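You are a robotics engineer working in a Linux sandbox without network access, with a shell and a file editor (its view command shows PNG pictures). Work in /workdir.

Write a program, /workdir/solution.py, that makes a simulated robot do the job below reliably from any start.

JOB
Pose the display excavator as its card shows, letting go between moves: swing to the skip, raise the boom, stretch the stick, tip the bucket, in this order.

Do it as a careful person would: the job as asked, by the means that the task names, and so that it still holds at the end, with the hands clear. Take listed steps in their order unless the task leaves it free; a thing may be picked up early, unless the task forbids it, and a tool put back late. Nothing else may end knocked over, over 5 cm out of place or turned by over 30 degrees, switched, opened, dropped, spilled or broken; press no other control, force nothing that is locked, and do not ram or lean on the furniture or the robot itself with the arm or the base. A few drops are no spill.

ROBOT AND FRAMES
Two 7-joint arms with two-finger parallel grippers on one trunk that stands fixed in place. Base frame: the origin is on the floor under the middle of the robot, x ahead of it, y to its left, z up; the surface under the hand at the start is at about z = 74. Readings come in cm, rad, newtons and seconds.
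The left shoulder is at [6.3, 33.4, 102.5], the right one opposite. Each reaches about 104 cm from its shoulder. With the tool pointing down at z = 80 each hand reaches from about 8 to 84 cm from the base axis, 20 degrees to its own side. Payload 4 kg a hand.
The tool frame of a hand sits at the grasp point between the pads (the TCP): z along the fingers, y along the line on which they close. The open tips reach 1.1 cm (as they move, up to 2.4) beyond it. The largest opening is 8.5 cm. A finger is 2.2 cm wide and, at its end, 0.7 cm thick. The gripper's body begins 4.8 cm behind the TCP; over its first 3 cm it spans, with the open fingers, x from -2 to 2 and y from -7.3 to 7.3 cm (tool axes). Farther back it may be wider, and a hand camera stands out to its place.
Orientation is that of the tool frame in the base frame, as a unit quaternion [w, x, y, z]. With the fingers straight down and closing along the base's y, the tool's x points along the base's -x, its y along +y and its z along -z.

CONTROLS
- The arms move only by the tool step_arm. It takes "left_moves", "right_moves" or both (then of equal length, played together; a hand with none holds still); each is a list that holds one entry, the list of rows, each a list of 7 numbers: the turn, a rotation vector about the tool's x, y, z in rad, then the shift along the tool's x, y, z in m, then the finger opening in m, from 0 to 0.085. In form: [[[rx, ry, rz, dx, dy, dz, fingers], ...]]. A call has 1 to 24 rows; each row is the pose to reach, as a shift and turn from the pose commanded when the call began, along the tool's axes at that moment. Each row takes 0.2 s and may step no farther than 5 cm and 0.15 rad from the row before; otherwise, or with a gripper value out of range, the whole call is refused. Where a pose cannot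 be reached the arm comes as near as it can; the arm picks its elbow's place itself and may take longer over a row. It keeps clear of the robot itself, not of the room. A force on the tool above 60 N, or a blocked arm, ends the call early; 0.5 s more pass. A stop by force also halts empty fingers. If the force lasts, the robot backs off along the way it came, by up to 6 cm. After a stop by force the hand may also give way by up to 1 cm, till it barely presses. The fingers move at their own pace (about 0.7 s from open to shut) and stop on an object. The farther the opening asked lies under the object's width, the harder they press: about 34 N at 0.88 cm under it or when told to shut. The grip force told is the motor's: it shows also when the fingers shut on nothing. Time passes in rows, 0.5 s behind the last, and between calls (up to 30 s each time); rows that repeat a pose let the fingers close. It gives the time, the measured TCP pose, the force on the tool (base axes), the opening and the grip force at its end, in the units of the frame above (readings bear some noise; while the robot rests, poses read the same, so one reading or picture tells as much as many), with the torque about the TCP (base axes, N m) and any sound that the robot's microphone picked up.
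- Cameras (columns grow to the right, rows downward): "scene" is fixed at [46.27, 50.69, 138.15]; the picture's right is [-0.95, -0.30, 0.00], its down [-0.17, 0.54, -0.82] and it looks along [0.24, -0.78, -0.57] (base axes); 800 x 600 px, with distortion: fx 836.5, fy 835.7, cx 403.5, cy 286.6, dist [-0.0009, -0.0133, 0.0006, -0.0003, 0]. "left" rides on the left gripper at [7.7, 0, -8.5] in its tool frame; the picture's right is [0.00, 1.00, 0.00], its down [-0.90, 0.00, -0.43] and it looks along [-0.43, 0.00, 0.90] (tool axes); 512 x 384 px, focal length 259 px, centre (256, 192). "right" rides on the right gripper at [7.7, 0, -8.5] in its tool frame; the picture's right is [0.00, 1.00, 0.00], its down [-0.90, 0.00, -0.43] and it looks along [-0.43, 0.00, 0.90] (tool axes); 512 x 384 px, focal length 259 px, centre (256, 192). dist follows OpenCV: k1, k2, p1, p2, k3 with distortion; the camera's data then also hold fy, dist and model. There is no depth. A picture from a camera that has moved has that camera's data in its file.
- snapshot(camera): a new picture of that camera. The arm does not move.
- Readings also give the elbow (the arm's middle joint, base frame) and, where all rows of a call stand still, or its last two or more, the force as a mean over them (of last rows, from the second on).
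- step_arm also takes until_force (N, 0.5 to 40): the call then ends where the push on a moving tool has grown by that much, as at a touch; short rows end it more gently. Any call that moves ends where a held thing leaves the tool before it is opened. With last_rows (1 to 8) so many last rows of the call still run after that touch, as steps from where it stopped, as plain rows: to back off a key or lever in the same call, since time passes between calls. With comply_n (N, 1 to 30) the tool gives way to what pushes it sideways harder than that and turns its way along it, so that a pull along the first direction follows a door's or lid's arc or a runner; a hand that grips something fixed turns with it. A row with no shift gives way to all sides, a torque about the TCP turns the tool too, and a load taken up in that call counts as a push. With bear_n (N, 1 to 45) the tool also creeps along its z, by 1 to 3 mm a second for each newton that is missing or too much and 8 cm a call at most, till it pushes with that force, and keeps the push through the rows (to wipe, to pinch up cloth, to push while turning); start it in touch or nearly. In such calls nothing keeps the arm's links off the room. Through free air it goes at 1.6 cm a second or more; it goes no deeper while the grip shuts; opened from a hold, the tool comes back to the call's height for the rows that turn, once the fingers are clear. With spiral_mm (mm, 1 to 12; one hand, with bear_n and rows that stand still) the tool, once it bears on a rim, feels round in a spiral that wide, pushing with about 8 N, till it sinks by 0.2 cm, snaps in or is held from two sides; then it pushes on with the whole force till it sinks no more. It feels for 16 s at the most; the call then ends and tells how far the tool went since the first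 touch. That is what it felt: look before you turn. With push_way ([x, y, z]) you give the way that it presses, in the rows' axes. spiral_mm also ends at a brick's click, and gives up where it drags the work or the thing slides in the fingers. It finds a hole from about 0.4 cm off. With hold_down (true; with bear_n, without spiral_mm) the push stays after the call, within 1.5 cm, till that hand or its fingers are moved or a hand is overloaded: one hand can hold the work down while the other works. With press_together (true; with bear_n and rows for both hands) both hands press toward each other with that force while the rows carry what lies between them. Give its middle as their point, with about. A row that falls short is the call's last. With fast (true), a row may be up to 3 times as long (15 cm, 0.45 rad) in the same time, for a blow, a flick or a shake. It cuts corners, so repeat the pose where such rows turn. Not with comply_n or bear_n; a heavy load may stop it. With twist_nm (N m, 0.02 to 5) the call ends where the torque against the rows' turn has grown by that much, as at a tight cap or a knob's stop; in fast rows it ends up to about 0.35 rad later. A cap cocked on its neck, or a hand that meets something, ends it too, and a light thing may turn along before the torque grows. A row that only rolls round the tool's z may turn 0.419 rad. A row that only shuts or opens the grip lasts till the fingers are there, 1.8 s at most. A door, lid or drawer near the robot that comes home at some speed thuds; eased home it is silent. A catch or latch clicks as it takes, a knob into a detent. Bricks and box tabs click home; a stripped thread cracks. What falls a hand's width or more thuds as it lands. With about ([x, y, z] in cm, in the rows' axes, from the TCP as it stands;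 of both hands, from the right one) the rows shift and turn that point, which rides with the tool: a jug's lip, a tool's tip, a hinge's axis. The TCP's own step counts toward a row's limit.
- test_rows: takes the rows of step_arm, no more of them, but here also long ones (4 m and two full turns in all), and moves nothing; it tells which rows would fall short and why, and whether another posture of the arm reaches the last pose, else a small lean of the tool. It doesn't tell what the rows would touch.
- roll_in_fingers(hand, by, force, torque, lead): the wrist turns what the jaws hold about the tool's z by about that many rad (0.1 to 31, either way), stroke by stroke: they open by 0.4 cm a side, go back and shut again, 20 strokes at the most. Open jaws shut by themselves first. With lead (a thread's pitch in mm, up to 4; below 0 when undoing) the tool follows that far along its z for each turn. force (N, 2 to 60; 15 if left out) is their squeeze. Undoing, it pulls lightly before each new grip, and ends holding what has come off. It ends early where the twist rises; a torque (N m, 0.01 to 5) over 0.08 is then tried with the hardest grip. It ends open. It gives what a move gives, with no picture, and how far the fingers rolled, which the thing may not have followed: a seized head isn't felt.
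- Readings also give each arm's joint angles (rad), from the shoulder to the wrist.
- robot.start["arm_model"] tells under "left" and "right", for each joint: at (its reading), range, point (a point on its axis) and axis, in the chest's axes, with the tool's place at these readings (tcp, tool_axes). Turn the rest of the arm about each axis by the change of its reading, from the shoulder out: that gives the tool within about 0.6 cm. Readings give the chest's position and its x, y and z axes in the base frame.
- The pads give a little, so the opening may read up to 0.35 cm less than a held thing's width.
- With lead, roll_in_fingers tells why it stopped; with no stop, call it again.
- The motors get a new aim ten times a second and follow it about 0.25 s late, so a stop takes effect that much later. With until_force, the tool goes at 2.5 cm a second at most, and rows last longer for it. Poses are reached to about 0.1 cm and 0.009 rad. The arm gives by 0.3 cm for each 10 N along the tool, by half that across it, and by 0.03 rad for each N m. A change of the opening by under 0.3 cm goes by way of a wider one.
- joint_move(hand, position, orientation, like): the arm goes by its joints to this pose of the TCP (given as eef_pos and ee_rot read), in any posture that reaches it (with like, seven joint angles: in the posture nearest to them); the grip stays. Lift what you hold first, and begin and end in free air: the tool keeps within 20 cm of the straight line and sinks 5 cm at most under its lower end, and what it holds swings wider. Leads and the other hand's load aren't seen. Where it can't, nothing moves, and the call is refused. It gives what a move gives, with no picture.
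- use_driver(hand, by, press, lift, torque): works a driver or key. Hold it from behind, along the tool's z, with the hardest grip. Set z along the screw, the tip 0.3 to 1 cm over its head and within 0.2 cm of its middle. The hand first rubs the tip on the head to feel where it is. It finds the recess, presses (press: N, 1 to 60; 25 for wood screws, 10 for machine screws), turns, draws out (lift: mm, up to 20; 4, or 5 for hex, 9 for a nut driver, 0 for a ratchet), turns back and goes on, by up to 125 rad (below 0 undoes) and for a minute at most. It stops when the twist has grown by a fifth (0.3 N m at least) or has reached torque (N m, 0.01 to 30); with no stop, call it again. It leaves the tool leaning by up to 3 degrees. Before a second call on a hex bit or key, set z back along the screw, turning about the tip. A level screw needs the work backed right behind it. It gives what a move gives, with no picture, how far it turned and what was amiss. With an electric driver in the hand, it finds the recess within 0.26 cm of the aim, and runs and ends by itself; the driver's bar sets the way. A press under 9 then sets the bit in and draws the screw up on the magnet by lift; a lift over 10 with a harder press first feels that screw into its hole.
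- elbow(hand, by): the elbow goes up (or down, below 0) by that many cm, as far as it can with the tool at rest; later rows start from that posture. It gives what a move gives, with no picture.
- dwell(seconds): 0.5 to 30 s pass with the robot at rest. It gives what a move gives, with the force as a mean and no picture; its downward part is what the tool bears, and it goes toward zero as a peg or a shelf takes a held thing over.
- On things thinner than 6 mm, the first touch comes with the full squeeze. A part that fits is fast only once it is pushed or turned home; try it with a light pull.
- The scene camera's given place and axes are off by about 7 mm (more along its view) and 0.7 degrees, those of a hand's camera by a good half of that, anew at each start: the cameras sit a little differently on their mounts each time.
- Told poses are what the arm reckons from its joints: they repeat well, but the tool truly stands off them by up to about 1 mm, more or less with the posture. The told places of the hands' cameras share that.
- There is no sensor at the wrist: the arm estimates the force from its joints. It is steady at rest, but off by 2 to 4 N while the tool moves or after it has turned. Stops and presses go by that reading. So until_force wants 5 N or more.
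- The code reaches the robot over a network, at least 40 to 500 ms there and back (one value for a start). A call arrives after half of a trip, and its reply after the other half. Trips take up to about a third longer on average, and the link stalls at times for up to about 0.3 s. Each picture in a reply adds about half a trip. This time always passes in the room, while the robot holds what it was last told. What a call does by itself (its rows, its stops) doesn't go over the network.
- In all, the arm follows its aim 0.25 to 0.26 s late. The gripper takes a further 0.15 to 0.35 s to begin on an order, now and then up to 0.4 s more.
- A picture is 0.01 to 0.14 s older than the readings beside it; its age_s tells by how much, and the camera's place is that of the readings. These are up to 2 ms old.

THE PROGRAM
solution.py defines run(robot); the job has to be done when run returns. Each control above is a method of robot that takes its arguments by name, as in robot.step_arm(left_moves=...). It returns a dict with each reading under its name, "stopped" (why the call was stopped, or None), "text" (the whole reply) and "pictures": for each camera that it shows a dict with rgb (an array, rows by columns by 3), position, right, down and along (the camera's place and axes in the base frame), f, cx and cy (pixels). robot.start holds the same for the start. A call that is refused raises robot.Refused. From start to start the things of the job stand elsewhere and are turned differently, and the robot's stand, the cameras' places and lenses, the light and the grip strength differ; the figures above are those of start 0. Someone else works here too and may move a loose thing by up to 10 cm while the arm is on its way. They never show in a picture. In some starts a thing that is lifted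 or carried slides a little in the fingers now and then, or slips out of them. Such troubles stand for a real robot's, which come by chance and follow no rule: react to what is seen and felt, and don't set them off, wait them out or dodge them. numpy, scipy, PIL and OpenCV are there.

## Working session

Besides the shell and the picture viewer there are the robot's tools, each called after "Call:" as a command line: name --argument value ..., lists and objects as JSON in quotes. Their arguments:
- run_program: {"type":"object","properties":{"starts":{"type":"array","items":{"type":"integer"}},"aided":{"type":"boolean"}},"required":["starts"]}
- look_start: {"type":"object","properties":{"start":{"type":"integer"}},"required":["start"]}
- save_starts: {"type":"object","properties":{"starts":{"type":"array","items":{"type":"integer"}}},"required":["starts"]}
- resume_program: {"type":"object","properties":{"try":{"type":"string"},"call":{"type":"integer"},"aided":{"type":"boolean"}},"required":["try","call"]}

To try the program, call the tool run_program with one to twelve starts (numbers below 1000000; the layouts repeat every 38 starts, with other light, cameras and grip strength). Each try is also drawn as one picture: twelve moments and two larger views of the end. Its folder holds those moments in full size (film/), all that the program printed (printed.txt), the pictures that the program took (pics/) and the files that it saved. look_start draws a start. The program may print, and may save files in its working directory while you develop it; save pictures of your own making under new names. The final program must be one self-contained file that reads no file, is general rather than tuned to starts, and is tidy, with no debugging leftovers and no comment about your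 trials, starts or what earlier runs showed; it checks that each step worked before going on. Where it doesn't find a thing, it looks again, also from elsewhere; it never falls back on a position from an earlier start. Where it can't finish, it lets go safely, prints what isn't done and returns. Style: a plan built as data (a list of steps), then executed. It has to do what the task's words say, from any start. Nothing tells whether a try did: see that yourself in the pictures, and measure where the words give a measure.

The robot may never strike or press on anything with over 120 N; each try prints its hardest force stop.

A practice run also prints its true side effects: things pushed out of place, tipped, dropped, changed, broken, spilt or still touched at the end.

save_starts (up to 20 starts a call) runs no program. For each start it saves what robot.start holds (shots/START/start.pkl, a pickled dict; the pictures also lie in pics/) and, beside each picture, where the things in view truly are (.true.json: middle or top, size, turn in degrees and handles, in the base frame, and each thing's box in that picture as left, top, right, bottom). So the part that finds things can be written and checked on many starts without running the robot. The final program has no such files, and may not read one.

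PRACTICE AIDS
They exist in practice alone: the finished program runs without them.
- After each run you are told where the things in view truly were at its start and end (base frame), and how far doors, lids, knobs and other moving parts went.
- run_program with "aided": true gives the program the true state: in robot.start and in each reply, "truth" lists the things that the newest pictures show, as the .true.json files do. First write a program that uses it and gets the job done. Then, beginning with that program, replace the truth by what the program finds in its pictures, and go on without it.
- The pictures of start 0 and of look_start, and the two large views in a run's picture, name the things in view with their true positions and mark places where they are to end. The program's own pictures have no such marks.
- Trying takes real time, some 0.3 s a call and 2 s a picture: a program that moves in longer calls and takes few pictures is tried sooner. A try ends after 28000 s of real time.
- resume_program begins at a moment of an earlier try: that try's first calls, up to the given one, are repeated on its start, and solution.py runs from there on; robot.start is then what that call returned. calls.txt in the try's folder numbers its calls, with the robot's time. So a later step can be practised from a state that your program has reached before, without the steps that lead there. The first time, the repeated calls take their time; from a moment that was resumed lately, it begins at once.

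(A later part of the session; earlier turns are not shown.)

```bash
cd /workdir; cat > dev/tr.py <<'E'
import pickle,cv2,numpy as np,json
for s in range(28):
    d=pickle.load(open(f'shots/{s}/start.pkl','rb'))
    T={}
    for c in ('scene','left','right'):
        for t in json.load(open(f'shots/{s}/pics/000_{c}.true.json'))['things']: T[t['name']]=t
    print(s,'cam',d['pictures']['scene']['position'],d['pictures']['scene']['f'],d['left_eef_pos'],d['right_eef_pos'])
    cab=T.get('model cab')
    for n in ('model cab','model boom','model stick','model bucket','model stick ram rod'):
        t=T.get(n)
        if t:
            h=np.array(t['pivot'])-np.array(cab['pivot'])
            print('    ',n,t['pivot'],'r %.1f head %.1f'%(np.hypot(h[0],h[1]),np.degrees(np.arctan2(h[1],h[0]))),t['axis'],t['now'],t['shut_open'])
    print('      ',[(n,T[n]['centre']) for n in T if not n.startswith('model') and 'hose' not in n and ('card' in n or 'skip' in n)])
E
python dev/tr.py
```

```text
0 cam [ 46.27  50.69 138.15] 836.5 [37.5, 2.9, 100.57] [51.71, -41.19, 105.91]
     model cab [65.5, -10.2, 79.6] r 0.0 head 0.0 [0.0, 0.0, 1.0] -0.0 [-15.0, 75.0]
     model boom [64.7, -11.8, 81.5] r 1.8 head -116.6 [-0.9, 0.44, 0.0] -0.0 [0.0, 26.0]
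     model stick [57.2, -27.3, 89.0] r 19.0 head -115.9 [-0.9, 0.44, 0.0] -45.0 [-45.0, 40.0]
     model bucket [59.4, -22.7, 81.9] r 13.9 head -116.0 [0.9, -0.44, 0.0] 70.0 [0.0, 70.0]
     model stick ram rod [56.3, -29.0, 92.0] r 20.9 head -116.1 [-0.9, 0.44, 0.0] 41.4 [-120.0, 120.0]
       []
1 cam [ 76.2  -38.6  136.74] 794.1 [40.86, 63.38, 102.26] [37.6, 0.96, 103.72]
     model cab [57.1, 42.6, 79.6] r 0.0 head 0.0 [0.0, 0.0, 1.0] -0.0 [-15.0, 75.0]
     model stick ram rod [63.9, 22.8, 92.0] r 20.9 head -71.0 [-0.95, -0.33, 0.0] 41.4 [-120.0, 120.0]
       [('pose card', [70.2, 62.8, 85.7])]
2 cam [ 19.99 -66.7  135.93] 836.5 [54.09, 5.08, 109.78] [46.5, -28.32, 108.5]
     model cab [60.5, -5.2, 79.6] r 0.0 head 0.0 [0.0, 0.0, 1.0] -0.0 [-15.0, 75.0]
     model boom [59.7, -6.8, 81.5] r 1.8 head -116.6 [-0.9, 0.44, 0.0] -0.0 [0.0, 26.0]
     model stick [52.2, -22.3, 89.0] r 19.0 head -115.9 [-0.9, 0.44, 0.0] -45.0 [-45.0, 40.0]
     model bucket [54.4, -17.7, 81.9] r 13.9 head -116.0 [0.9, -0.44, 0.0] 70.0 [0.0, 70.0]
     model stick ram rod [51.3, -24.0, 92.0] r 20.9 head -116.1 [-0.9, 0.44, 0.0] 41.4 [-120.0, 120.0]
       [('pose card', [87.5, -6.6, 85.7])]
3 cam [ 18.31  68.88 155.65] 836.5 [37.44, 3.79, 105.91] [48.7, -57.43, 101.13]
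     model cab [55.5, -15.2, 79.6] r 0.0 head 0.0 [0.0, 0.0, 1.0] -0.0 [-15.0, 75.0]
     model boom [54.7, -16.8, 81.5] r 1.8 head -116.6 [-0.9, 0.44, 0.0] -0.0 [0.0, 26.0]
     model stick [47.2, -32.3, 89.0] r 19.0 head -115.9 [-0.9, 0.44, 0.0] -45.0 [-45.0, 40.0]
     model bucket [49.4, -27.8, 81.9] r 14.0 head -115.8 [0.9, -0.44, 0.0] 70.0 [0.0, 70.0]
       []
4 cam [ 14.09 -62.23 130.85] 836.5 [44.53, 11.38, 103.44] [45.53, -29.62, 107.68]
     model cab [60.5, -5.2, 79.6] r 0.0 head 0.0 [0.0, 0.0, 1.0] -0.0 [-15.0, 75.0]
     model boom [59.7, -6.8, 81.5] r 1.8 head -116.6 [-0.9, 0.44, 0.0] -0.0 [0.0, 26.0]
     model stick [52.2, -22.3, 89.0] r 19.0 head -115.9 [-0.9, 0.44, 0.0] -45.0 [-45.0, 40.0]
     model bucket [54.4, -17.7, 81.9] r 13.9 head -116.0 [0.9, -0.44, 0.0] 70.0 [0.0, 70.0]
     model stick ram rod [51.3, -24.0, 92.0] r 20.9 head -116.1 [-0.9, 0.44, 0.0] 41.4 [-120.0, 120.0]
       []
5 cam [ 29.83  29.3  147.54] 836.5 [37.5, 2.96, 105.3] [48.24, -46.59, 103.85]
     model cab [65.5, -15.2, 79.6] r 0.0 head 0.0 [0.0, 0.0, 1.0] -0.0 [-15.0, 75.0]
     model boom [64.7, -16.8, 81.5] r 1.8 head -116.6 [-0.9, 0.44, 0.0] -0.0 [0.0, 26.0]
     model stick [57.2, -32.3, 89.0] r 19.0 head -115.9 [-0.9, 0.44, 0.0] -45.0 [-45.0, 40.0]
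     model bucket [59.4, -27.7, 81.9] r 13.9 head -116.0 [0.9, -0.44, 0.0] 70.0 [0.0, 70.0]
     model stick ram rod [56.3, -34.0, 92.0] r 20.9 head -116.1 [-0.9, 0.44, 0.0] 41.4 [-120.0, 120.0]
       []
6 cam [ 49.85  48.96 134.72] 836.5 [37.55, 1.72, 103.25] [42.9, -42.62, 107.78]
     model cab [65.5, -15.2, 79.6] r 0.0 head 0.0 [0.0, 0.0, 1.0] -0.0 [-15.0, 75.0]
     model boom [64.7, -16.8, 81.5] r 1.8 head -116.6 [-0.9, 0.44, 0.0] -0.0 [0.0, 26.0]
     model stick [57.2, -32.3, 89.0] r 19.0 head -115.9 [-0.9, 0.44, 0.0] -45.0 [-45.0, 40.0]
     model bucket [59.4, -27.7, 81.9] r 13.9 head -116.0 [0.9, -0.44, 0.0] 70.0 [0.0, 70.0]
     model stick ram rod [56.3, -34.0, 92.0] r 20.9 head -116.1 [-0.9, 0.44, 0.0] 41.4 [-120.0, 120.0]
       []
7 cam [ 44.69  54.17 123.18] 836.5 [53.83, 7.17, 102.46] [45.75, -42.83, 105.98]
     model cab [60.5, -10.2, 79.6] r 0.0 head 0.0 [0.0, 0.0, 1.0] -0.0 [-15.0, 75.0]
     model boom [59.7, -11.8, 81.5] r 1.8 head -116.6 [-0.9, 0.44, 0.0] -0.0 [0.0, 26.0]
     model stick [52.2, -27.3, 89.0] r 19.0 head -115.9 [-0.9, 0.44, 0.0] -45.0 [-45.0, 40.0]
     model bucket [54.4, -22.8, 81.9] r 14.0 head -115.8 [0.9, -0.44, 0.0] 70.0 [0.0, 70.0]
     model stick ram rod [51.3, -29.1, 92.0] r 21.0 head -116.0 [-0.9, 0.44, 0.0] 41.4 [-120.0, 120.0]
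       []
8 cam [ 38.5   29.48 157.14] 836.5 [37.54, 2.52, 102.67] [44.49, -44.22, 104.37]
     model cab [60.5, -10.2, 79.6] r 0.0 head 0.0 [0.0, 0.0, 1.0] -0.0 [-15.0, 75.0]
     model boom [59.7, -11.8, 81.5] r 1.8 head -116.6 [-0.9, 0.44, 0.0] -0.0 [0.0, 26.0]
     model stick [52.2, -27.3, 89.0] r 19.0 head -115.9 [-0.9, 0.44, 0.0] -45.0 [-45.0, 40.0]
     model bucket [54.4, -22.8, 81.9] r 14.0 head -115.8 [0.9, -0.44, 0.0] 70.0 [0.0, 70.0]
     model stick ram rod [51.3, -29.1, 92.0] r 21.0 head -116.0 [-0.9, 0.44, 0.0] 41.4 [-120.0, 120.0]
       []
9 cam [ 79.07 -38.8  188.46] 836.5 [41.22, 55.6, 110.75] [37.53, 2.73, 110.54]
     model cab [60.6, 46.2, 79.6] r 0.0 head 0.0 [0.0, 0.0, 1.0] -0.0 [-15.0, 75.0]
     model boom [61.2, 44.5, 81.5] r 1.8 head -70.6 [-0.95, -0.33, 0.0] -0.0 [0.0, 26.0]
     model stick [66.8, 28.2, 89.0] r 19.0 head -71.0 [-0.95, -0.33, 0.0] -45.0 [-45.0, 40.0]
     model bucket [65.2, 33.0, 81.9] r 14.0 head -70.8 [0.95, 0.33, 0.0] 70.0 [0.0, 70.0]
     model stick ram rod [67.4, 26.3, 92.0] r 21.0 head -71.1 [-0.95, -0.33, 0.0] 41.4 [-120.0, 120.0]
       []
10 cam [ 77.41 -26.94 153.4 ] 836.5 [43.67, 55.39, 109.45] [37.13, 6.07, 97.8]
     model cab [60.6, 46.2, 79.6] r 0.0 head 0.0 [0.0, 0.0, 1.0] -0.0 [-15.0, 75.0]
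     model boom [61.2, 44.5, 81.5] r 1.8 head -70.6 [-0.95, -0.33, 0.0] -0.0 [0.0, 26.0]
     model stick [66.8, 28.2, 89.0] r 19.0 head -71.0 [-0.95, -0.33, 0.0] -45.0 [-45.0, 40.0]
     model bucket [65.2, 33.0, 81.9] r 14.0 head -70.8 [0.95, 0.33, 0.0] 70.0 [0.0, 70.0]
     model stick ram rod [67.4, 26.3, 92.0] r 21.0 head -71.1 [-0.95, -0.33, 0.0] 41.4 [-120.0, 120.0]
       []
11 cam [ 40.22 -81.62 143.12] 836.5 [54.15, 4.8, 108.01] [41.97, -46.52, 110.8]
     model cab [65.5, -15.2, 79.6] r 0.0 head 0.0 [0.0, 0.0, 1.0] -0.0 [-15.0, 75.0]
     model boom [64.7, -16.8, 81.5] r 1.8 head -116.6 [-0.9, 0.44, 0.0] -0.0 [0.0, 26.0]
     model stick [57.2, -32.3, 89.0] r 19.0 head -115.9 [-0.9, 0.44, 0.0] -45.0 [-45.0, 40.0]
     model bucket [59.4, -27.7, 81.9] r 13.9 head -116.0 [0.9, -0.44, 0.0] 70.0 [0.0, 70.0]
     model stick ram rod [56.3, -34.0, 92.0] r 20.9 head -116.1 [-0.9, 0.44, 0.0] 41.4 [-120.0, 120.0]
       []
12 cam [ 36.96 -77.66 132.01] 836.5 [53.24, 10.87, 102.47] [45.26, -30.04, 107.39]
     model cab [65.5, -10.2, 79.6] r 0.0 head 0.0 [0.0, 0.0, 1.0] -0.0 [-15.0, 75.0]
     model boom [64.7, -11.8, 81.5] r 1.8 head -116.6 [-0.9, 0.44, 0.0] -0.0 [0.0, 26.0]
     model stick [57.2, -27.3, 89.0] r 19.0 head -115.9 [-0.9, 0.44, 0.0] -45.0 [-45.0, 40.0]
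     model bucket [59.4, -22.7, 81.9] r 13.9 head -116.0 [0.9, -0.44, 0.0] 70.0 [0.0, 70.0]
     model stick ram rod [56.3, -29.0, 92.0] r 20.9 head -116.1 [-0.9, 0.44, 0.0] 41.4 [-120.0, 120.0]
       []
13 cam [  22.67 -101.16  155.27] 836.5 [53.35, 10.3, 101.35] [51.6, -35.62, 100.14]
     model cab [65.5, -10.2, 79.6] r 0.0 head 0.0 [0.0, 0.0, 1.0] -0.0 [-15.0, 75.0]
     model boom [64.7, -11.8, 81.5] r 1.8 head -116.6 [-0.9, 0.44, 0.0] -0.0 [0.0, 26.0]
     model stick [57.2, -27.3, 89.0] r 19.0 head -115.9 [-0.9, 0.44, 0.0] -45.0 [-45.0, 40.0]
     model bucket [59.4, -22.8, 81.9] r 14.0 head -115.8 [0.9, -0.44, 0.0] 70.0 [0.0, 70.0]
     model stick ram rod [56.3, -29.1, 92.0] r 21.0 head -116.0 [-0.9, 0.44, 0.0] 41.4 [-120.0, 120.0]
       []
14 cam [ 28.25 -71.92 147.28] 836.5 [54.31, -1.46, 106.87] [40.79, -35.93, 110.64]
     model cab [55.5, -15.2, 79.6] r 0.0 head 0.0 [0.0, 0.0, 1.0] -0.0 [-15.0, 75.0]
     model boom [54.7, -16.8, 81.5] r 1.8 head -116.6 [-0.9, 0.44, 0.0] -0.0 [0.0, 26.0]
     model stick [47.2, -32.3, 89.0] r 19.0 head -115.9 [-0.9, 0.44, 0.0] -45.0 [-45.0, 40.0]
     model bucket [49.4, -27.7, 81.9] r 13.9 head -116.0 [0.9, -0.44, 0.0] 70.0 [0.0, 70.0]
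     model stick ram rod [46.3, -34.0, 92.0] r 20.9 head -116.1 [-0.9, 0.44, 0.0] 41.4 [-120.0, 120.0]
       [('pose card', [80.3, -14.9, 85.7])]
15 cam [ 17.82 -54.05 154.42] 836.5 [45.05, 9.19, 107.39] [52.05, -44.2, 103.83]
     model cab [60.5, -5.2, 79.6] r 0.0 head 0.0 [0.0, 0.0, 1.0] -0.0 [-15.0, 75.0]
     model boom [59.7, -6.8, 81.5] r 1.8 head -116.6 [-0.9, 0.44, 0.0] -0.0 [0.0, 26.0]
     model stick [52.2, -22.3, 89.0] r 19.0 head -115.9 [-0.9, 0.44, 0.0] -45.0 [-45.0, 40.0]
     model bucket [54.4, -17.7, 81.9] r 13.9 head -116.0 [0.9, -0.44, 0.0] 70.0 [0.0, 70.0]
     model stick ram rod [51.3, -24.0, 92.0] r 20.9 head -116.1 [-0.9, 0.44, 0.0] 41.4 [-120.0, 120.0]
       []
16 cam [  4.51 -87.7  158.32] 836.5 [45.28, 7.94, 102.48] [43.26, -32.87, 109.1]
     model cab [65.5, -10.2, 79.6] r 0.0 head 0.0 [0.0, 0.0, 1.0] -0.0 [-15.0, 75.0]
     model boom [64.7, -11.8, 81.5] r 1.8 head -116.6 [-0.9, 0.44, 0.0] -0.0 [0.0, 26.0]
     model stick [57.2, -27.3, 89.0] r 19.0 head -115.9 [-0.9, 0.44, 0.0] -45.0 [-45.0, 40.0]
     model bucket [59.4, -22.7, 81.9] r 13.9 head -116.0 [0.9, -0.44, 0.0] 70.0 [0.0, 70.0]
     model stick ram rod [56.3, -29.0, 92.0] r 20.9 head -116.1 [-0.9, 0.44, 0.0] 41.4 [-120.0, 120.0]
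       []
17 cam [ 39.13  37.93 144.87] 836.5 [37.48, 3.67, 104.51] [47.64, -40.75, 100.69]
     model cab [60.5, -10.2, 79.6] r 0.0 head 0.0 [0.0, 0.0, 1.0] -0.0 [-15.0, 75.0]
     model boom [59.7, -11.8, 81.5] r 1.8 head -116.6 [-0.9, 0.44, 0.0] -0.0 [0.0, 26.0]
     model stick [52.2, -27.3, 89.0] r 19.0 head -115.9 [-0.9, 0.44, 0.0] -45.0 [-45.0, 40.0]
     model bucket [54.4, -22.7, 81.9] r 13.9 head -116.0 [0.9, -0.44, 0.0] 70.0 [0.0, 70.0]
     model stick ram rod [51.3, -29.0, 92.0] r 20.9 head -116.1 [-0.9, 0.44, 0.0] 41.4 [-120.0, 120.0]
       []
18 cam [ 29.71 -68.47 141.18] 836.5 [45.0, 9.6, 103.82] [47.06, -27.17, 102.01]
     model cab [60.5, -5.2, 79.6] r 0.0 head 0.0 [0.0, 0.0, 1.0] -0.0 [-15.0, 75.0]
     model boom [59.7, -6.8, 81.5] r 1.8 head -116.6 [-0.9, 0.44, 0.0] -0.0 [0.0, 26.0]
     model stick [52.2, -22.3, 89.0] r 19.0 head -115.9 [-0.9, 0.44, 0.0] -45.0 [-45.0, 40.0]
     model bucket [54.4, -17.7, 81.9] r 13.9 head -116.0 [0.9, -0.44, 0.0] 70.0 [0.0, 70.0]
     model stick ram rod [51.3, -24.0, 92.0] r 20.9 head -116.1 [-0.9, 0.44, 0.0] 41.4 [-120.0, 120.0]
       []
19 cam [ 31.03 -70.11 135.57] 836.5 [52.27, 14.82, 100.07] [44.21, -31.59, 109.07]
     model cab [60.5, -0.2, 79.6] r 0.0 head 0.0 [0.0, 0.0, 1.0] -0.0 [-15.0, 75.0]
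     model boom [59.7, -1.8, 81.5] r 1.8 head -116.6 [-0.9, 0.44, 0.0] -0.0 [0.0, 26.0]
     model stick [52.2, -17.3, 89.0] r 19.0 head -115.9 [-0.9, 0.44, 0.0] -45.0 [-45.0, 40.0]
     model bucket [54.4, -12.7, 81.9] r 13.9 head -116.0 [0.9, -0.44, 0.0] 70.0 [0.0, 70.0]
     model stick ram rod [51.3, -19.0, 92.0] r 20.9 head -116.1 [-0.9, 0.44, 0.0] 41.4 [-120.0, 120.0]
       []
20 cam [ 36.39  46.25 131.57] 836.5 [37.61, -1.11, 100.09] [45.18, -43.49, 105.79]
     model cab [55.5, -15.2, 79.6] r 0.0 head 0.0 [0.0, 0.0, 1.0] -0.0 [-15.0, 75.0]
     model boom [54.7, -16.8, 81.5] r 1.8 head -116.6 [-0.9, 0.44, 0.0] -0.0 [0.0, 26.0]
     model stick [47.2, -32.3, 89.0] r 19.0 head -115.9 [-0.9, 0.44, 0.0] -45.0 [-45.0, 40.0]
     model bucket [49.4, -27.8, 81.9] r 14.0 head -115.8 [0.9, -0.44, 0.0] 70.0 [0.0, 70.0]
     model stick ram rod [46.3, -34.1, 92.0] r 21.0 head -116.0 [-0.9, 0.44, 0.0] 41.4 [-120.0, 120.0]
       []
21 cam [ 39.24  38.43 141.08] 836.5 [37.65, 1.58, 105.68] [42.77, -33.57, 109.47]
     model cab [65.5, -15.2, 79.6] r 0.0 head 0.0 [0.0, 0.0, 1.0] -0.0 [-15.0, 75.0]
     model boom [64.7, -16.8, 81.5] r 1.8 head -116.6 [-0.9, 0.44, 0.0] -0.0 [0.0, 26.0]
     model stick [57.2, -32.3, 89.0] r 19.0 head -115.9 [-0.9, 0.44, 0.0] -45.0 [-45.0, 40.0]
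     model bucket [59.4, -27.7, 81.9] r 13.9 head -116.0 [0.9, -0.44, 0.0] 70.0 [0.0, 70.0]
     model stick ram rod [56.3, -34.0, 92.0] r 20.9 head -116.1 [-0.9, 0.44, 0.0] 41.4 [-120.0, 120.0]
       []
22 cam [ 76.71 -12.72 164.86] 780.9 [40.42, 56.03, 110.65] [37.49, 2.81, 106.27]
     model cab [60.6, 46.2, 79.6] r 0.0 head 0.0 [0.0, 0.0, 1.0] -0.0 [-15.0, 75.0]
     model boom [61.2, 44.5, 81.5] r 1.8 head -70.6 [-0.95, -0.33, 0.0] -0.0 [0.0, 26.0]
     model stick [66.8, 28.2, 89.0] r 19.0 head -71.0 [-0.95, -0.33, 0.0] -45.0 [-45.0, 40.0]
     model bucket [65.2, 33.0, 81.9] r 14.0 head -70.8 [0.95, 0.33, 0.0] 70.0 [0.0, 70.0]
     model stick ram rod [67.4, 26.3, 92.0] r 21.0 head -71.1 [-0.95, -0.33, 0.0] 41.4 [-120.0, 120.0]
       []
23 cam [ 61.93 -30.69 155.61] 836.5 [47.4, 52.53, 102.16] [37.52, 2.39, 105.01]
     model cab [60.6, 46.2, 79.6] r 0.0 head 0.0 [0.0, 0.0, 1.0] -0.0 [-15.0, 75.0]
     model boom [61.2, 44.5, 81.5] r 1.8 head -70.6 [-0.95, -0.33, 0.0] -0.0 [0.0, 26.0]
     model stick [66.8, 28.2, 89.0] r 19.0 head -71.0 [-0.95, -0.33, 0.0] -45.0 [-45.0, 40.0]
     model bucket [65.2, 33.0, 81.9] r 14.0 head -70.8 [0.95, 0.33, 0.0] 70.0 [0.0, 70.0]
     model stick ram rod [67.4, 26.3, 92.0] r 21.0 head -71.1 [-0.95, -0.33, 0.0] 41.4 [-120.0, 120.0]
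       [('pose card', [74.2, 66.5, 85.7])]
24 cam [ -0.45 103.45 178.35] 836.5 [53.51, 9.48, 100.28] [49.05, -39.13, 101.67]
     model cab [65.5, -5.2, 79.6] r 0.0 head 0.0 [0.0, 0.0, 1.0] -0.0 [-15.0, 75.0]
     model boom [64.7, -6.8, 81.5] r 1.8 head -116.6 [-0.9, 0.44, 0.0] -0.0 [0.0, 26.0]
     model stick [57.2, -22.3, 89.0] r 19.0 head -115.9 [-0.9, 0.44, 0.0] -45.0 [-45.0, 40.0]
     model bucket [59.4, -17.7, 81.9] r 13.9 head -116.0 [0.9, -0.44, 0.0] 70.0 [0.0, 70.0]
     model stick ram rod [56.3, -24.0, 92.0] r 20.9 head -116.1 [-0.9, 0.44, 0.0] 41.4 [-120.0, 120.0]
       []
25 cam [ 22.65  81.05 155.27] 836.5 [43.35, 15.24, 105.21] [44.91, -30.71, 106.88]
     model cab [55.5, -0.2, 79.6] r 0.0 head 0.0 [0.0, 0.0, 1.0] -0.0 [-15.0, 75.0]
     model boom [54.7, -1.8, 81.5] r 1.8 head -116.6 [-0.9, 0.44, 0.0] -0.0 [0.0, 26.0]
     model stick [47.2, -17.3, 89.0] r 19.0 head -115.9 [-0.9, 0.44, 0.0] -45.0 [-45.0, 40.0]
     model bucket [49.4, -12.7, 81.9] r 13.9 head -116.0 [0.9, -0.44, 0.0] 70.0 [0.0, 70.0]
     model stick ram rod [46.3, -19.0, 92.0] r 20.9 head -116.1 [-0.9, 0.44, 0.0] 41.4 [-120.0, 120.0]
       []
26 cam [ 99.77 -58.06 155.  ] 836.5 [39.71, 54.62, 101.28] [37.6, 0.73, 105.73]
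     model cab [57.1, 49.7, 79.6] r 0.0 head 0.0 [0.0, 0.0, 1.0] -0.0 [-15.0, 75.0]
     model boom [57.6, 48.0, 81.5] r 1.8 head -73.6 [-0.95, -0.33, 0.0] -0.0 [0.0, 26.0]
     model stick [63.2, 31.7, 89.0] r 19.0 head -71.3 [-0.95, -0.33, 0.0] -45.0 [-45.0, 40.0]
     model bucket [61.6, 36.5, 81.9] r 13.9 head -71.2 [0.95, 0.33, 0.0] 70.0 [0.0, 70.0]
     model stick ram rod [63.9, 29.9, 92.0] r 20.9 head -71.0 [-0.95, -0.33, 0.0] 41.4 [-120.0, 120.0]
       []
27 cam [  1.1   69.67 144.59] 749.1 [42.47, 46.11, 109.31] [37.06, 6.5, 100.65]
     model cab [60.6, 46.2, 79.6] r 0.0 head 0.0 [0.0, 0.0, 1.0] -0.0 [-15.0, 75.0]
     model boom [61.2, 44.5, 81.5] r 1.8 head -70.6 [-0.95, -0.33, 0.0] -0.0 [0.0, 26.0]
     model stick [66.8, 28.2, 89.0] r 19.0 head -71.0 [-0.95, -0.33, 0.0] -45.0 [-45.0, 40.0]
     model bucket [65.2, 33.0, 81.9] r 14.0 head -70.8 [0.95, 0.33, 0.0] 70.0 [0.0, 70.0]
     model stick ram rod [67.4, 26.3, 92.0] r 21.0 head -71.1 [-0.95, -0.33, 0.0] 41.4 [-120.0, 120.0]
       []
```

View /workdir/dev/sheet0.png

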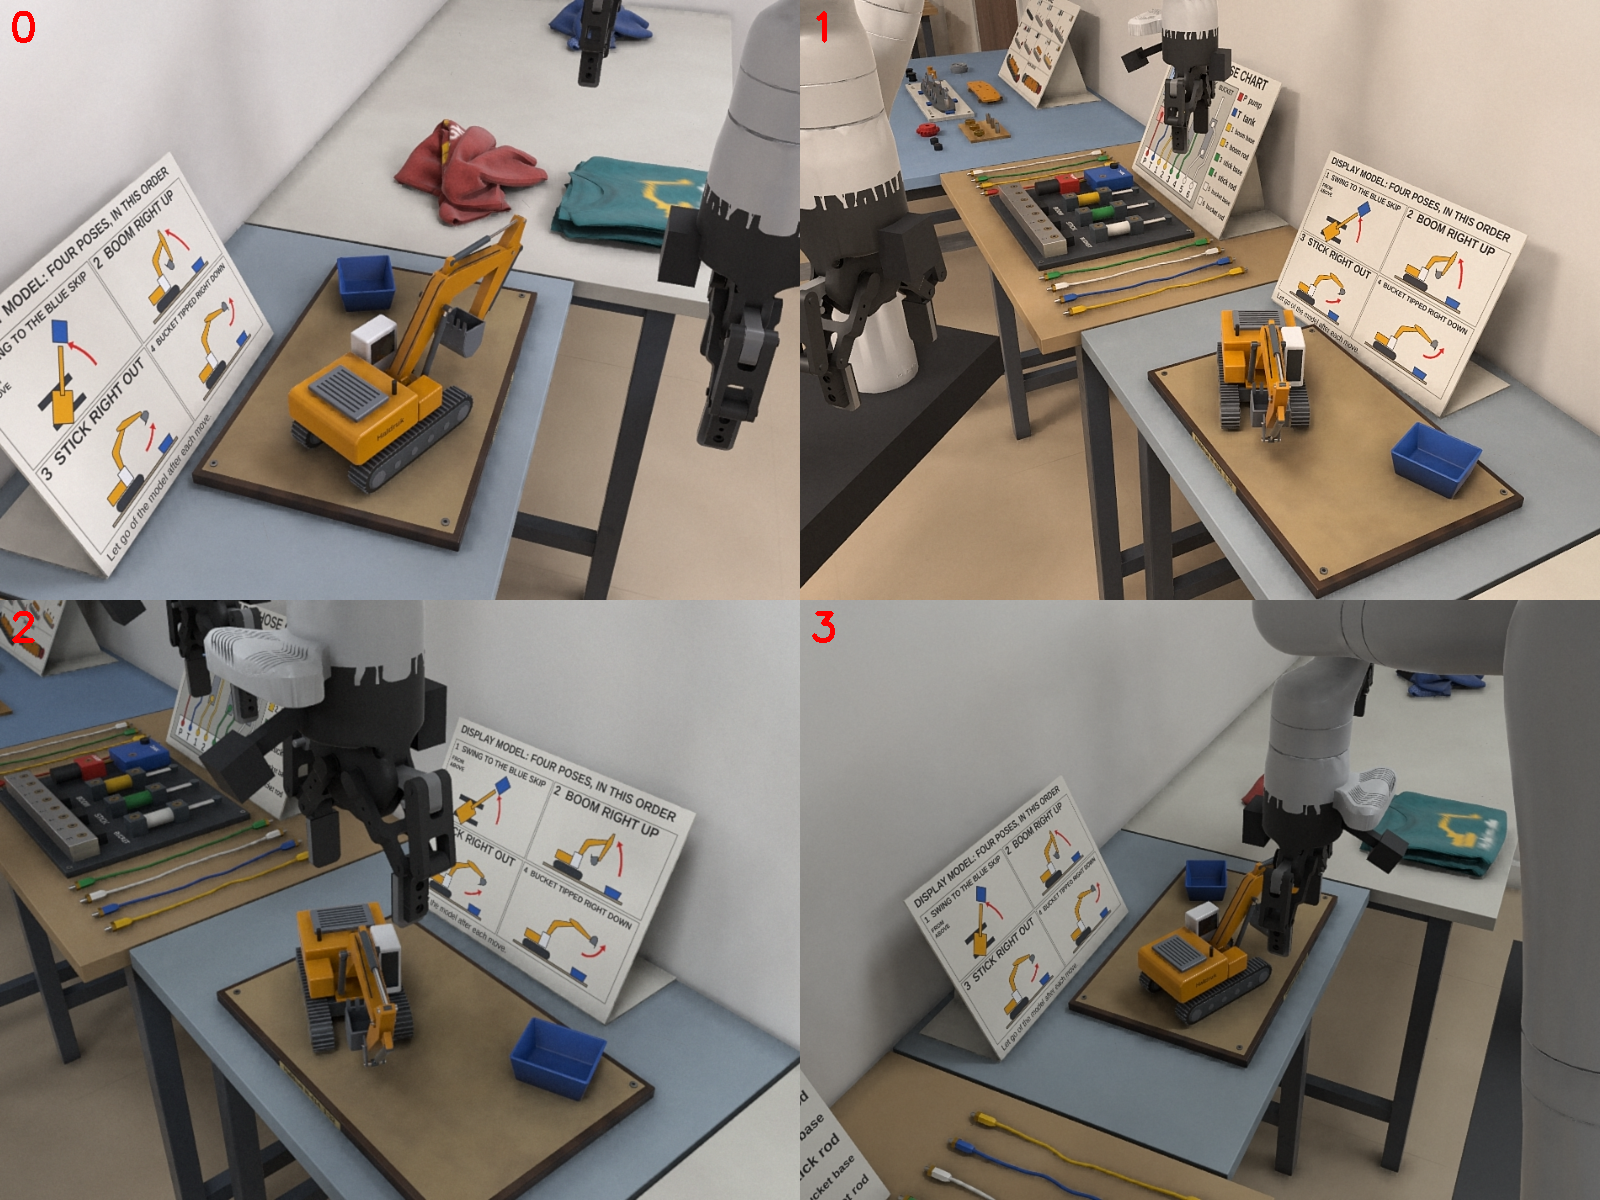

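View /workdir/dev/sheet1.png

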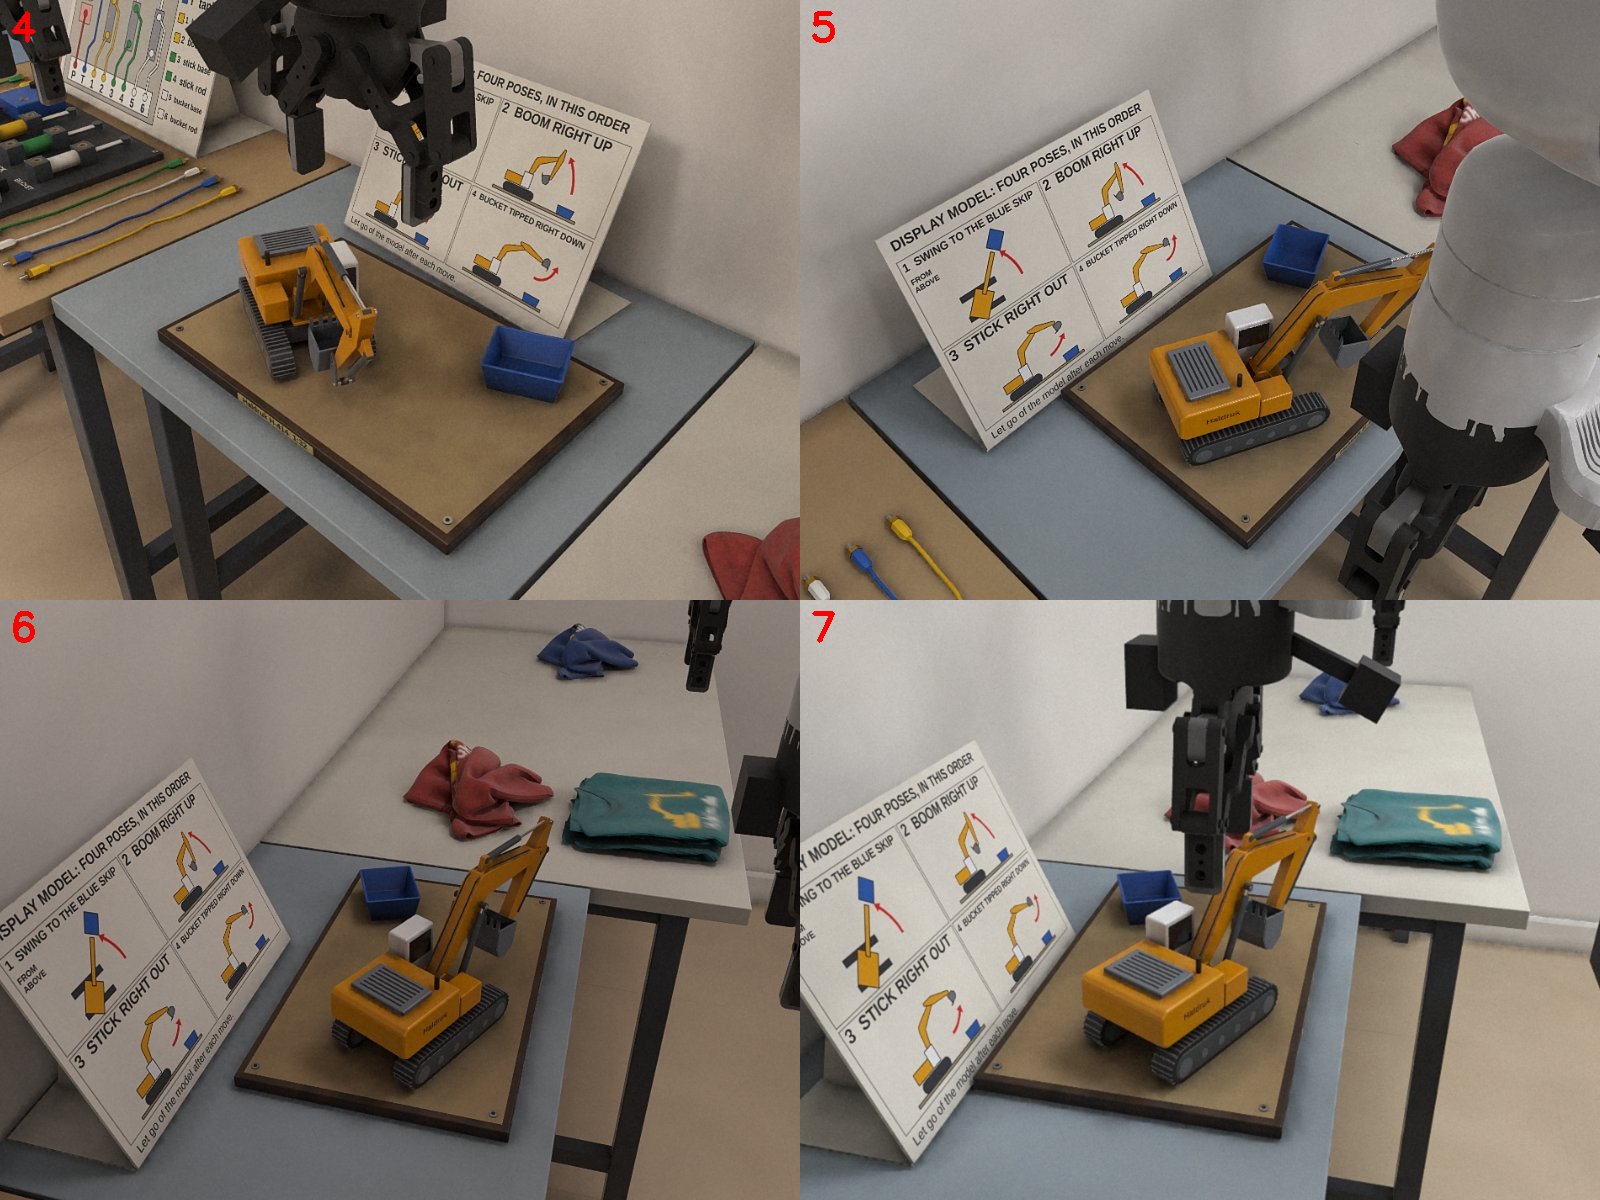

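```bash
cd /workdir; python -c "
import pickle,cv2,numpy as np
ims=[]
for s in range(8,28):
    d=pickle.load(open(f'shots/{s}/start.pkl','rb'))
    im=cv2.resize(d['pictures']['scene']['rgb'][...,::-1].copy(),(400,300),interpolation=cv2.INTER_AREA)
    cv2.putText(im,str(s),(10,30),0,1,(0,0,255),2); ims.append(im)
cv2.imwrite('dev/s.png',np.vstack([np.hstack(ims[i:i+4]) for i in range(0,20,4)]))
d=pickle.load(open(f'shots/1/start.pkl','rb'))
cv2.imwrite('dev/card.png',cv2.resize(d['pictures']['scene']['rgb'][140:430,460:740,::-1],None,fx=3.5,fy=3.5,interpolation=cv2.INTER_CUBIC))
"
```

```text
(no output)
```

View /workdir/dev/s.png

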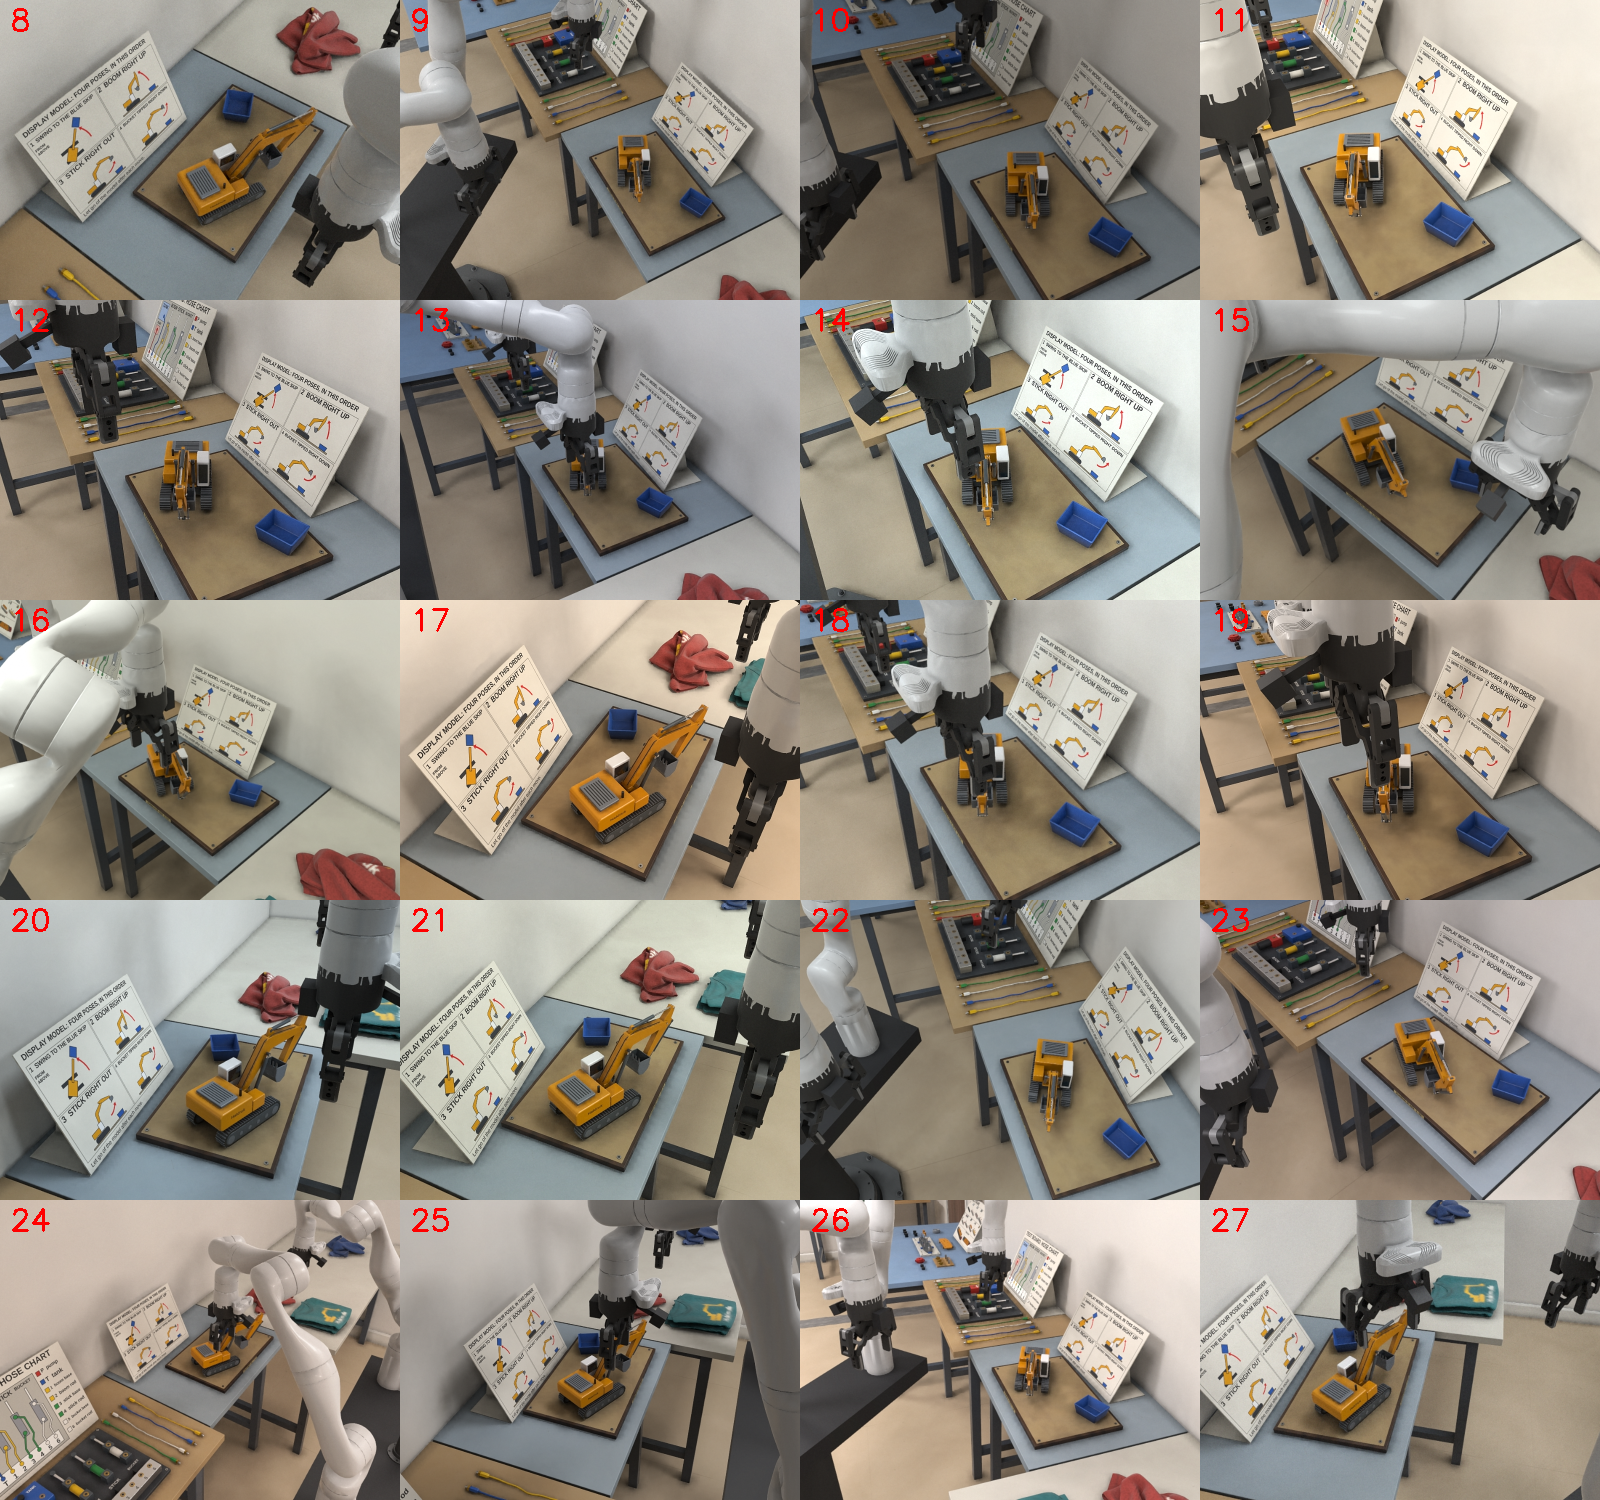

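View /workdir/dev/card.png

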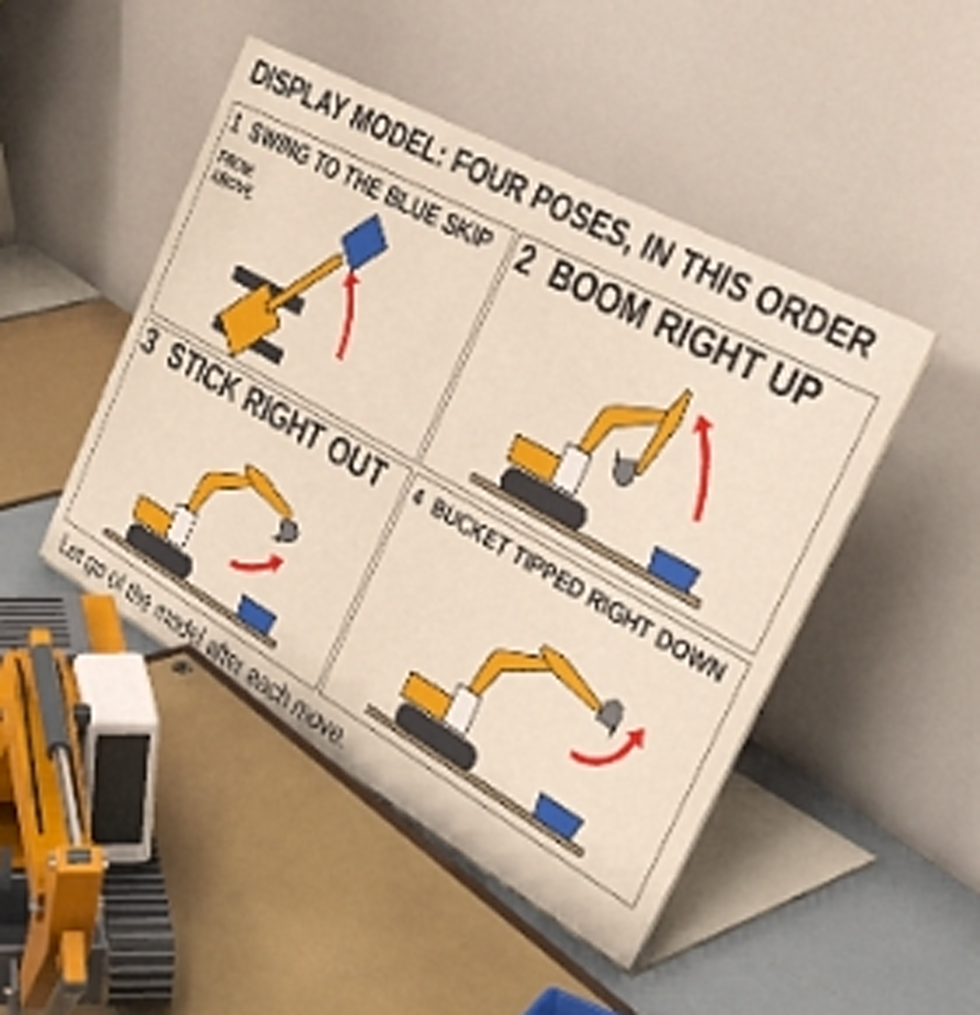

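```bash
cd /workdir; cat > dev/lib.py <<'E'
import numpy as np, pickle
from scipy.spatial.transform import Rotation as Rot
def unit(v): v=np.asarray(v,float); return v/np.linalg.norm(v)
def quat2R(q): return Rot.from_quat([q[1],q[2],q[3],q[0]]).as_matrix()
def R2quat(R):
    q=Rot.from_matrix(R).as_quat(); return [q[3],q[0],q[1],q[2]]
class Arm:
    def __init__(s,robot,hand):
        s.r=robot; s.h=hand; s.last=robot.start; s.sync(); s.w=s.last[hand+'_gripper_width']
        s.w=min(s.w,8.5)
    def meas(s): return np.array(s.last[s.h+'_eef_pos']),quat2R(s.last[s.h+'_ee_rot'])
    def sync(s): s.p,s.R=s.meas()
    def force(s): return np.array(s.last[s.h+'_contact_force'])
    def rows(s,poses):
        return [[*Rot.from_matrix(s.R.T@R).as_rotvec().tolist(),*(s.R.T@(p-s.p)/100).tolist(),w/100] for p,R,w in poses]
    def play(s,poses,**kw):
        for i in range(0,len(poses),24):
            part=poses[i:i+24]
            s.last=s.r.step_arm(**{s.h+'_moves':[s.rows(part)]},**kw)
            s.p,s.R,s.w=part[-1]
            p,R=s.meas()
            err=np.linalg.norm(p-s.p); ang=Rot.from_matrix(R.T@s.R).magnitude()
            if s.last['stopped'] or err>1.0 or ang>0.06:
                print('  SHORT',s.last['stopped'],round(err,2),round(ang,3),s.last['text'][:400]); s.sync(); return False
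        return True
    def line(s,p,R=None,w=None,step=4.0,turn=0.13):
        R=s.R if R is None else R; w=s.w if w is None else w; p=np.asarray(p,float)
        rv=Rot.from_matrix(s.R.T@R).as_rotvec()
        n=int(max(1,np.ceil(np.linalg.norm(p-s.p)/step),np.ceil(np.linalg.norm(rv)/turn)))
        return [(s.p+(p-s.p)*k/n,s.R@Rot.from_rotvec(rv*k/n).as_matrix(),w) for k in range(1,n+1)]
    def go(s,p,R=None,w=None,step=4.0,turn=0.13,**kw): return s.play(s.line(p,R,w,step,turn),**kw)
    def report(s,tag=''):
        L=s.last;h=s.h
        print(tag,'t',L['time'],'p',L[h+'_eef_pos'],'F',L[h+'_contact_force'],'M',L[h+'_moment'],'w',L[h+'_gripper_width'],'g',L[h+'_grasp_force'],'q',L[h+'_joint angles'],'stop',L['stopped'])
CAM_P=np.array([7.7,0,-8.5]); CAM_R=np.array([[0,1,0],[-0.9026,0,-0.4305],[-0.4305,0,0.9026]])
def cam_pose(eye,target,right):
    a=unit(np.asarray(target,float)-eye); r=unit(np.asarray(right,float)-a*np.dot(right,a)); d=np.cross(a,r)
    R=np.array([r,d,a]).T@CAM_R
    R=Rot.from_matrix(R).as_matrix()
    return np.asarray(eye)-R@CAM_P,R
def things(reply):
    t=reply.get('truth')
    if isinstance(t,dict): t=t.get('things',t)
    return {x['name']:x for x in t}
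E
cat > dev/explore1.py <<'E'
def run(robot):
    print(type(robot.start['truth']), str(robot.start['truth'])[:300])
    T=things(robot.start)
    o=np.array(T['model cab']['pivot']);o[2]=0
    h=np.array(T['model stick']['pivot'])-o; h[2]=0; u=unit(h); z=np.array([0,0,1.]); v=np.cross(z,u)
    W=lambda a,b,c:o+a*u+b*v+c*z
    L=Arm(robot,'left'); A=Arm(robot,'right')
    L.go([35,40,108]); L.report('left')
    print(L.last['text']); print(L.last['pictures'].keys())
    A.go([A.p[0],A.p[1],112])
    views=[(W(10,-8,122),W(10,0,80),-u),(W(10,0,122),W(10,0.01,80),-u),(W(14,-18,114),W(12,0,84),-u),(W(12,-28,104),W(12,0,85),-u),(W(12,-28,92),W(12,0,86),-u),(W(12,-26,84),W(12,0,86),-u),(W(16,-20,83),W(16,0,85),-u),
      (W(12,-28,92),W(12,0,86),-u),(W(30,-24,94),W(14,0,85),-u),(W(30,-24,108),W(14,0,85),-u),(W(38,-8,112),W(14,0,85),-u-v),(W(38,0,112),W(14,0,85),-v),(W(18,0,120),W(16,0,85),-v),(W(10,-8,122),W(10,0,80),-u),(W(12,10,122),W(12,14,76),-u)]
    out=[]
    for e,t,r in views:
        p,R=cam_pose(e,t,r)
        ok=A.go(p,R); A.report('view %s'%ok)
        pic=robot.snapshot(camera='right')
        out.append(pic['pictures']['right'])
    pickle.dump(out,open('views.pkl','wb'))
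E
cat dev/lib.py dev/explore1.py > solution.py
```

```text
(no output)
```

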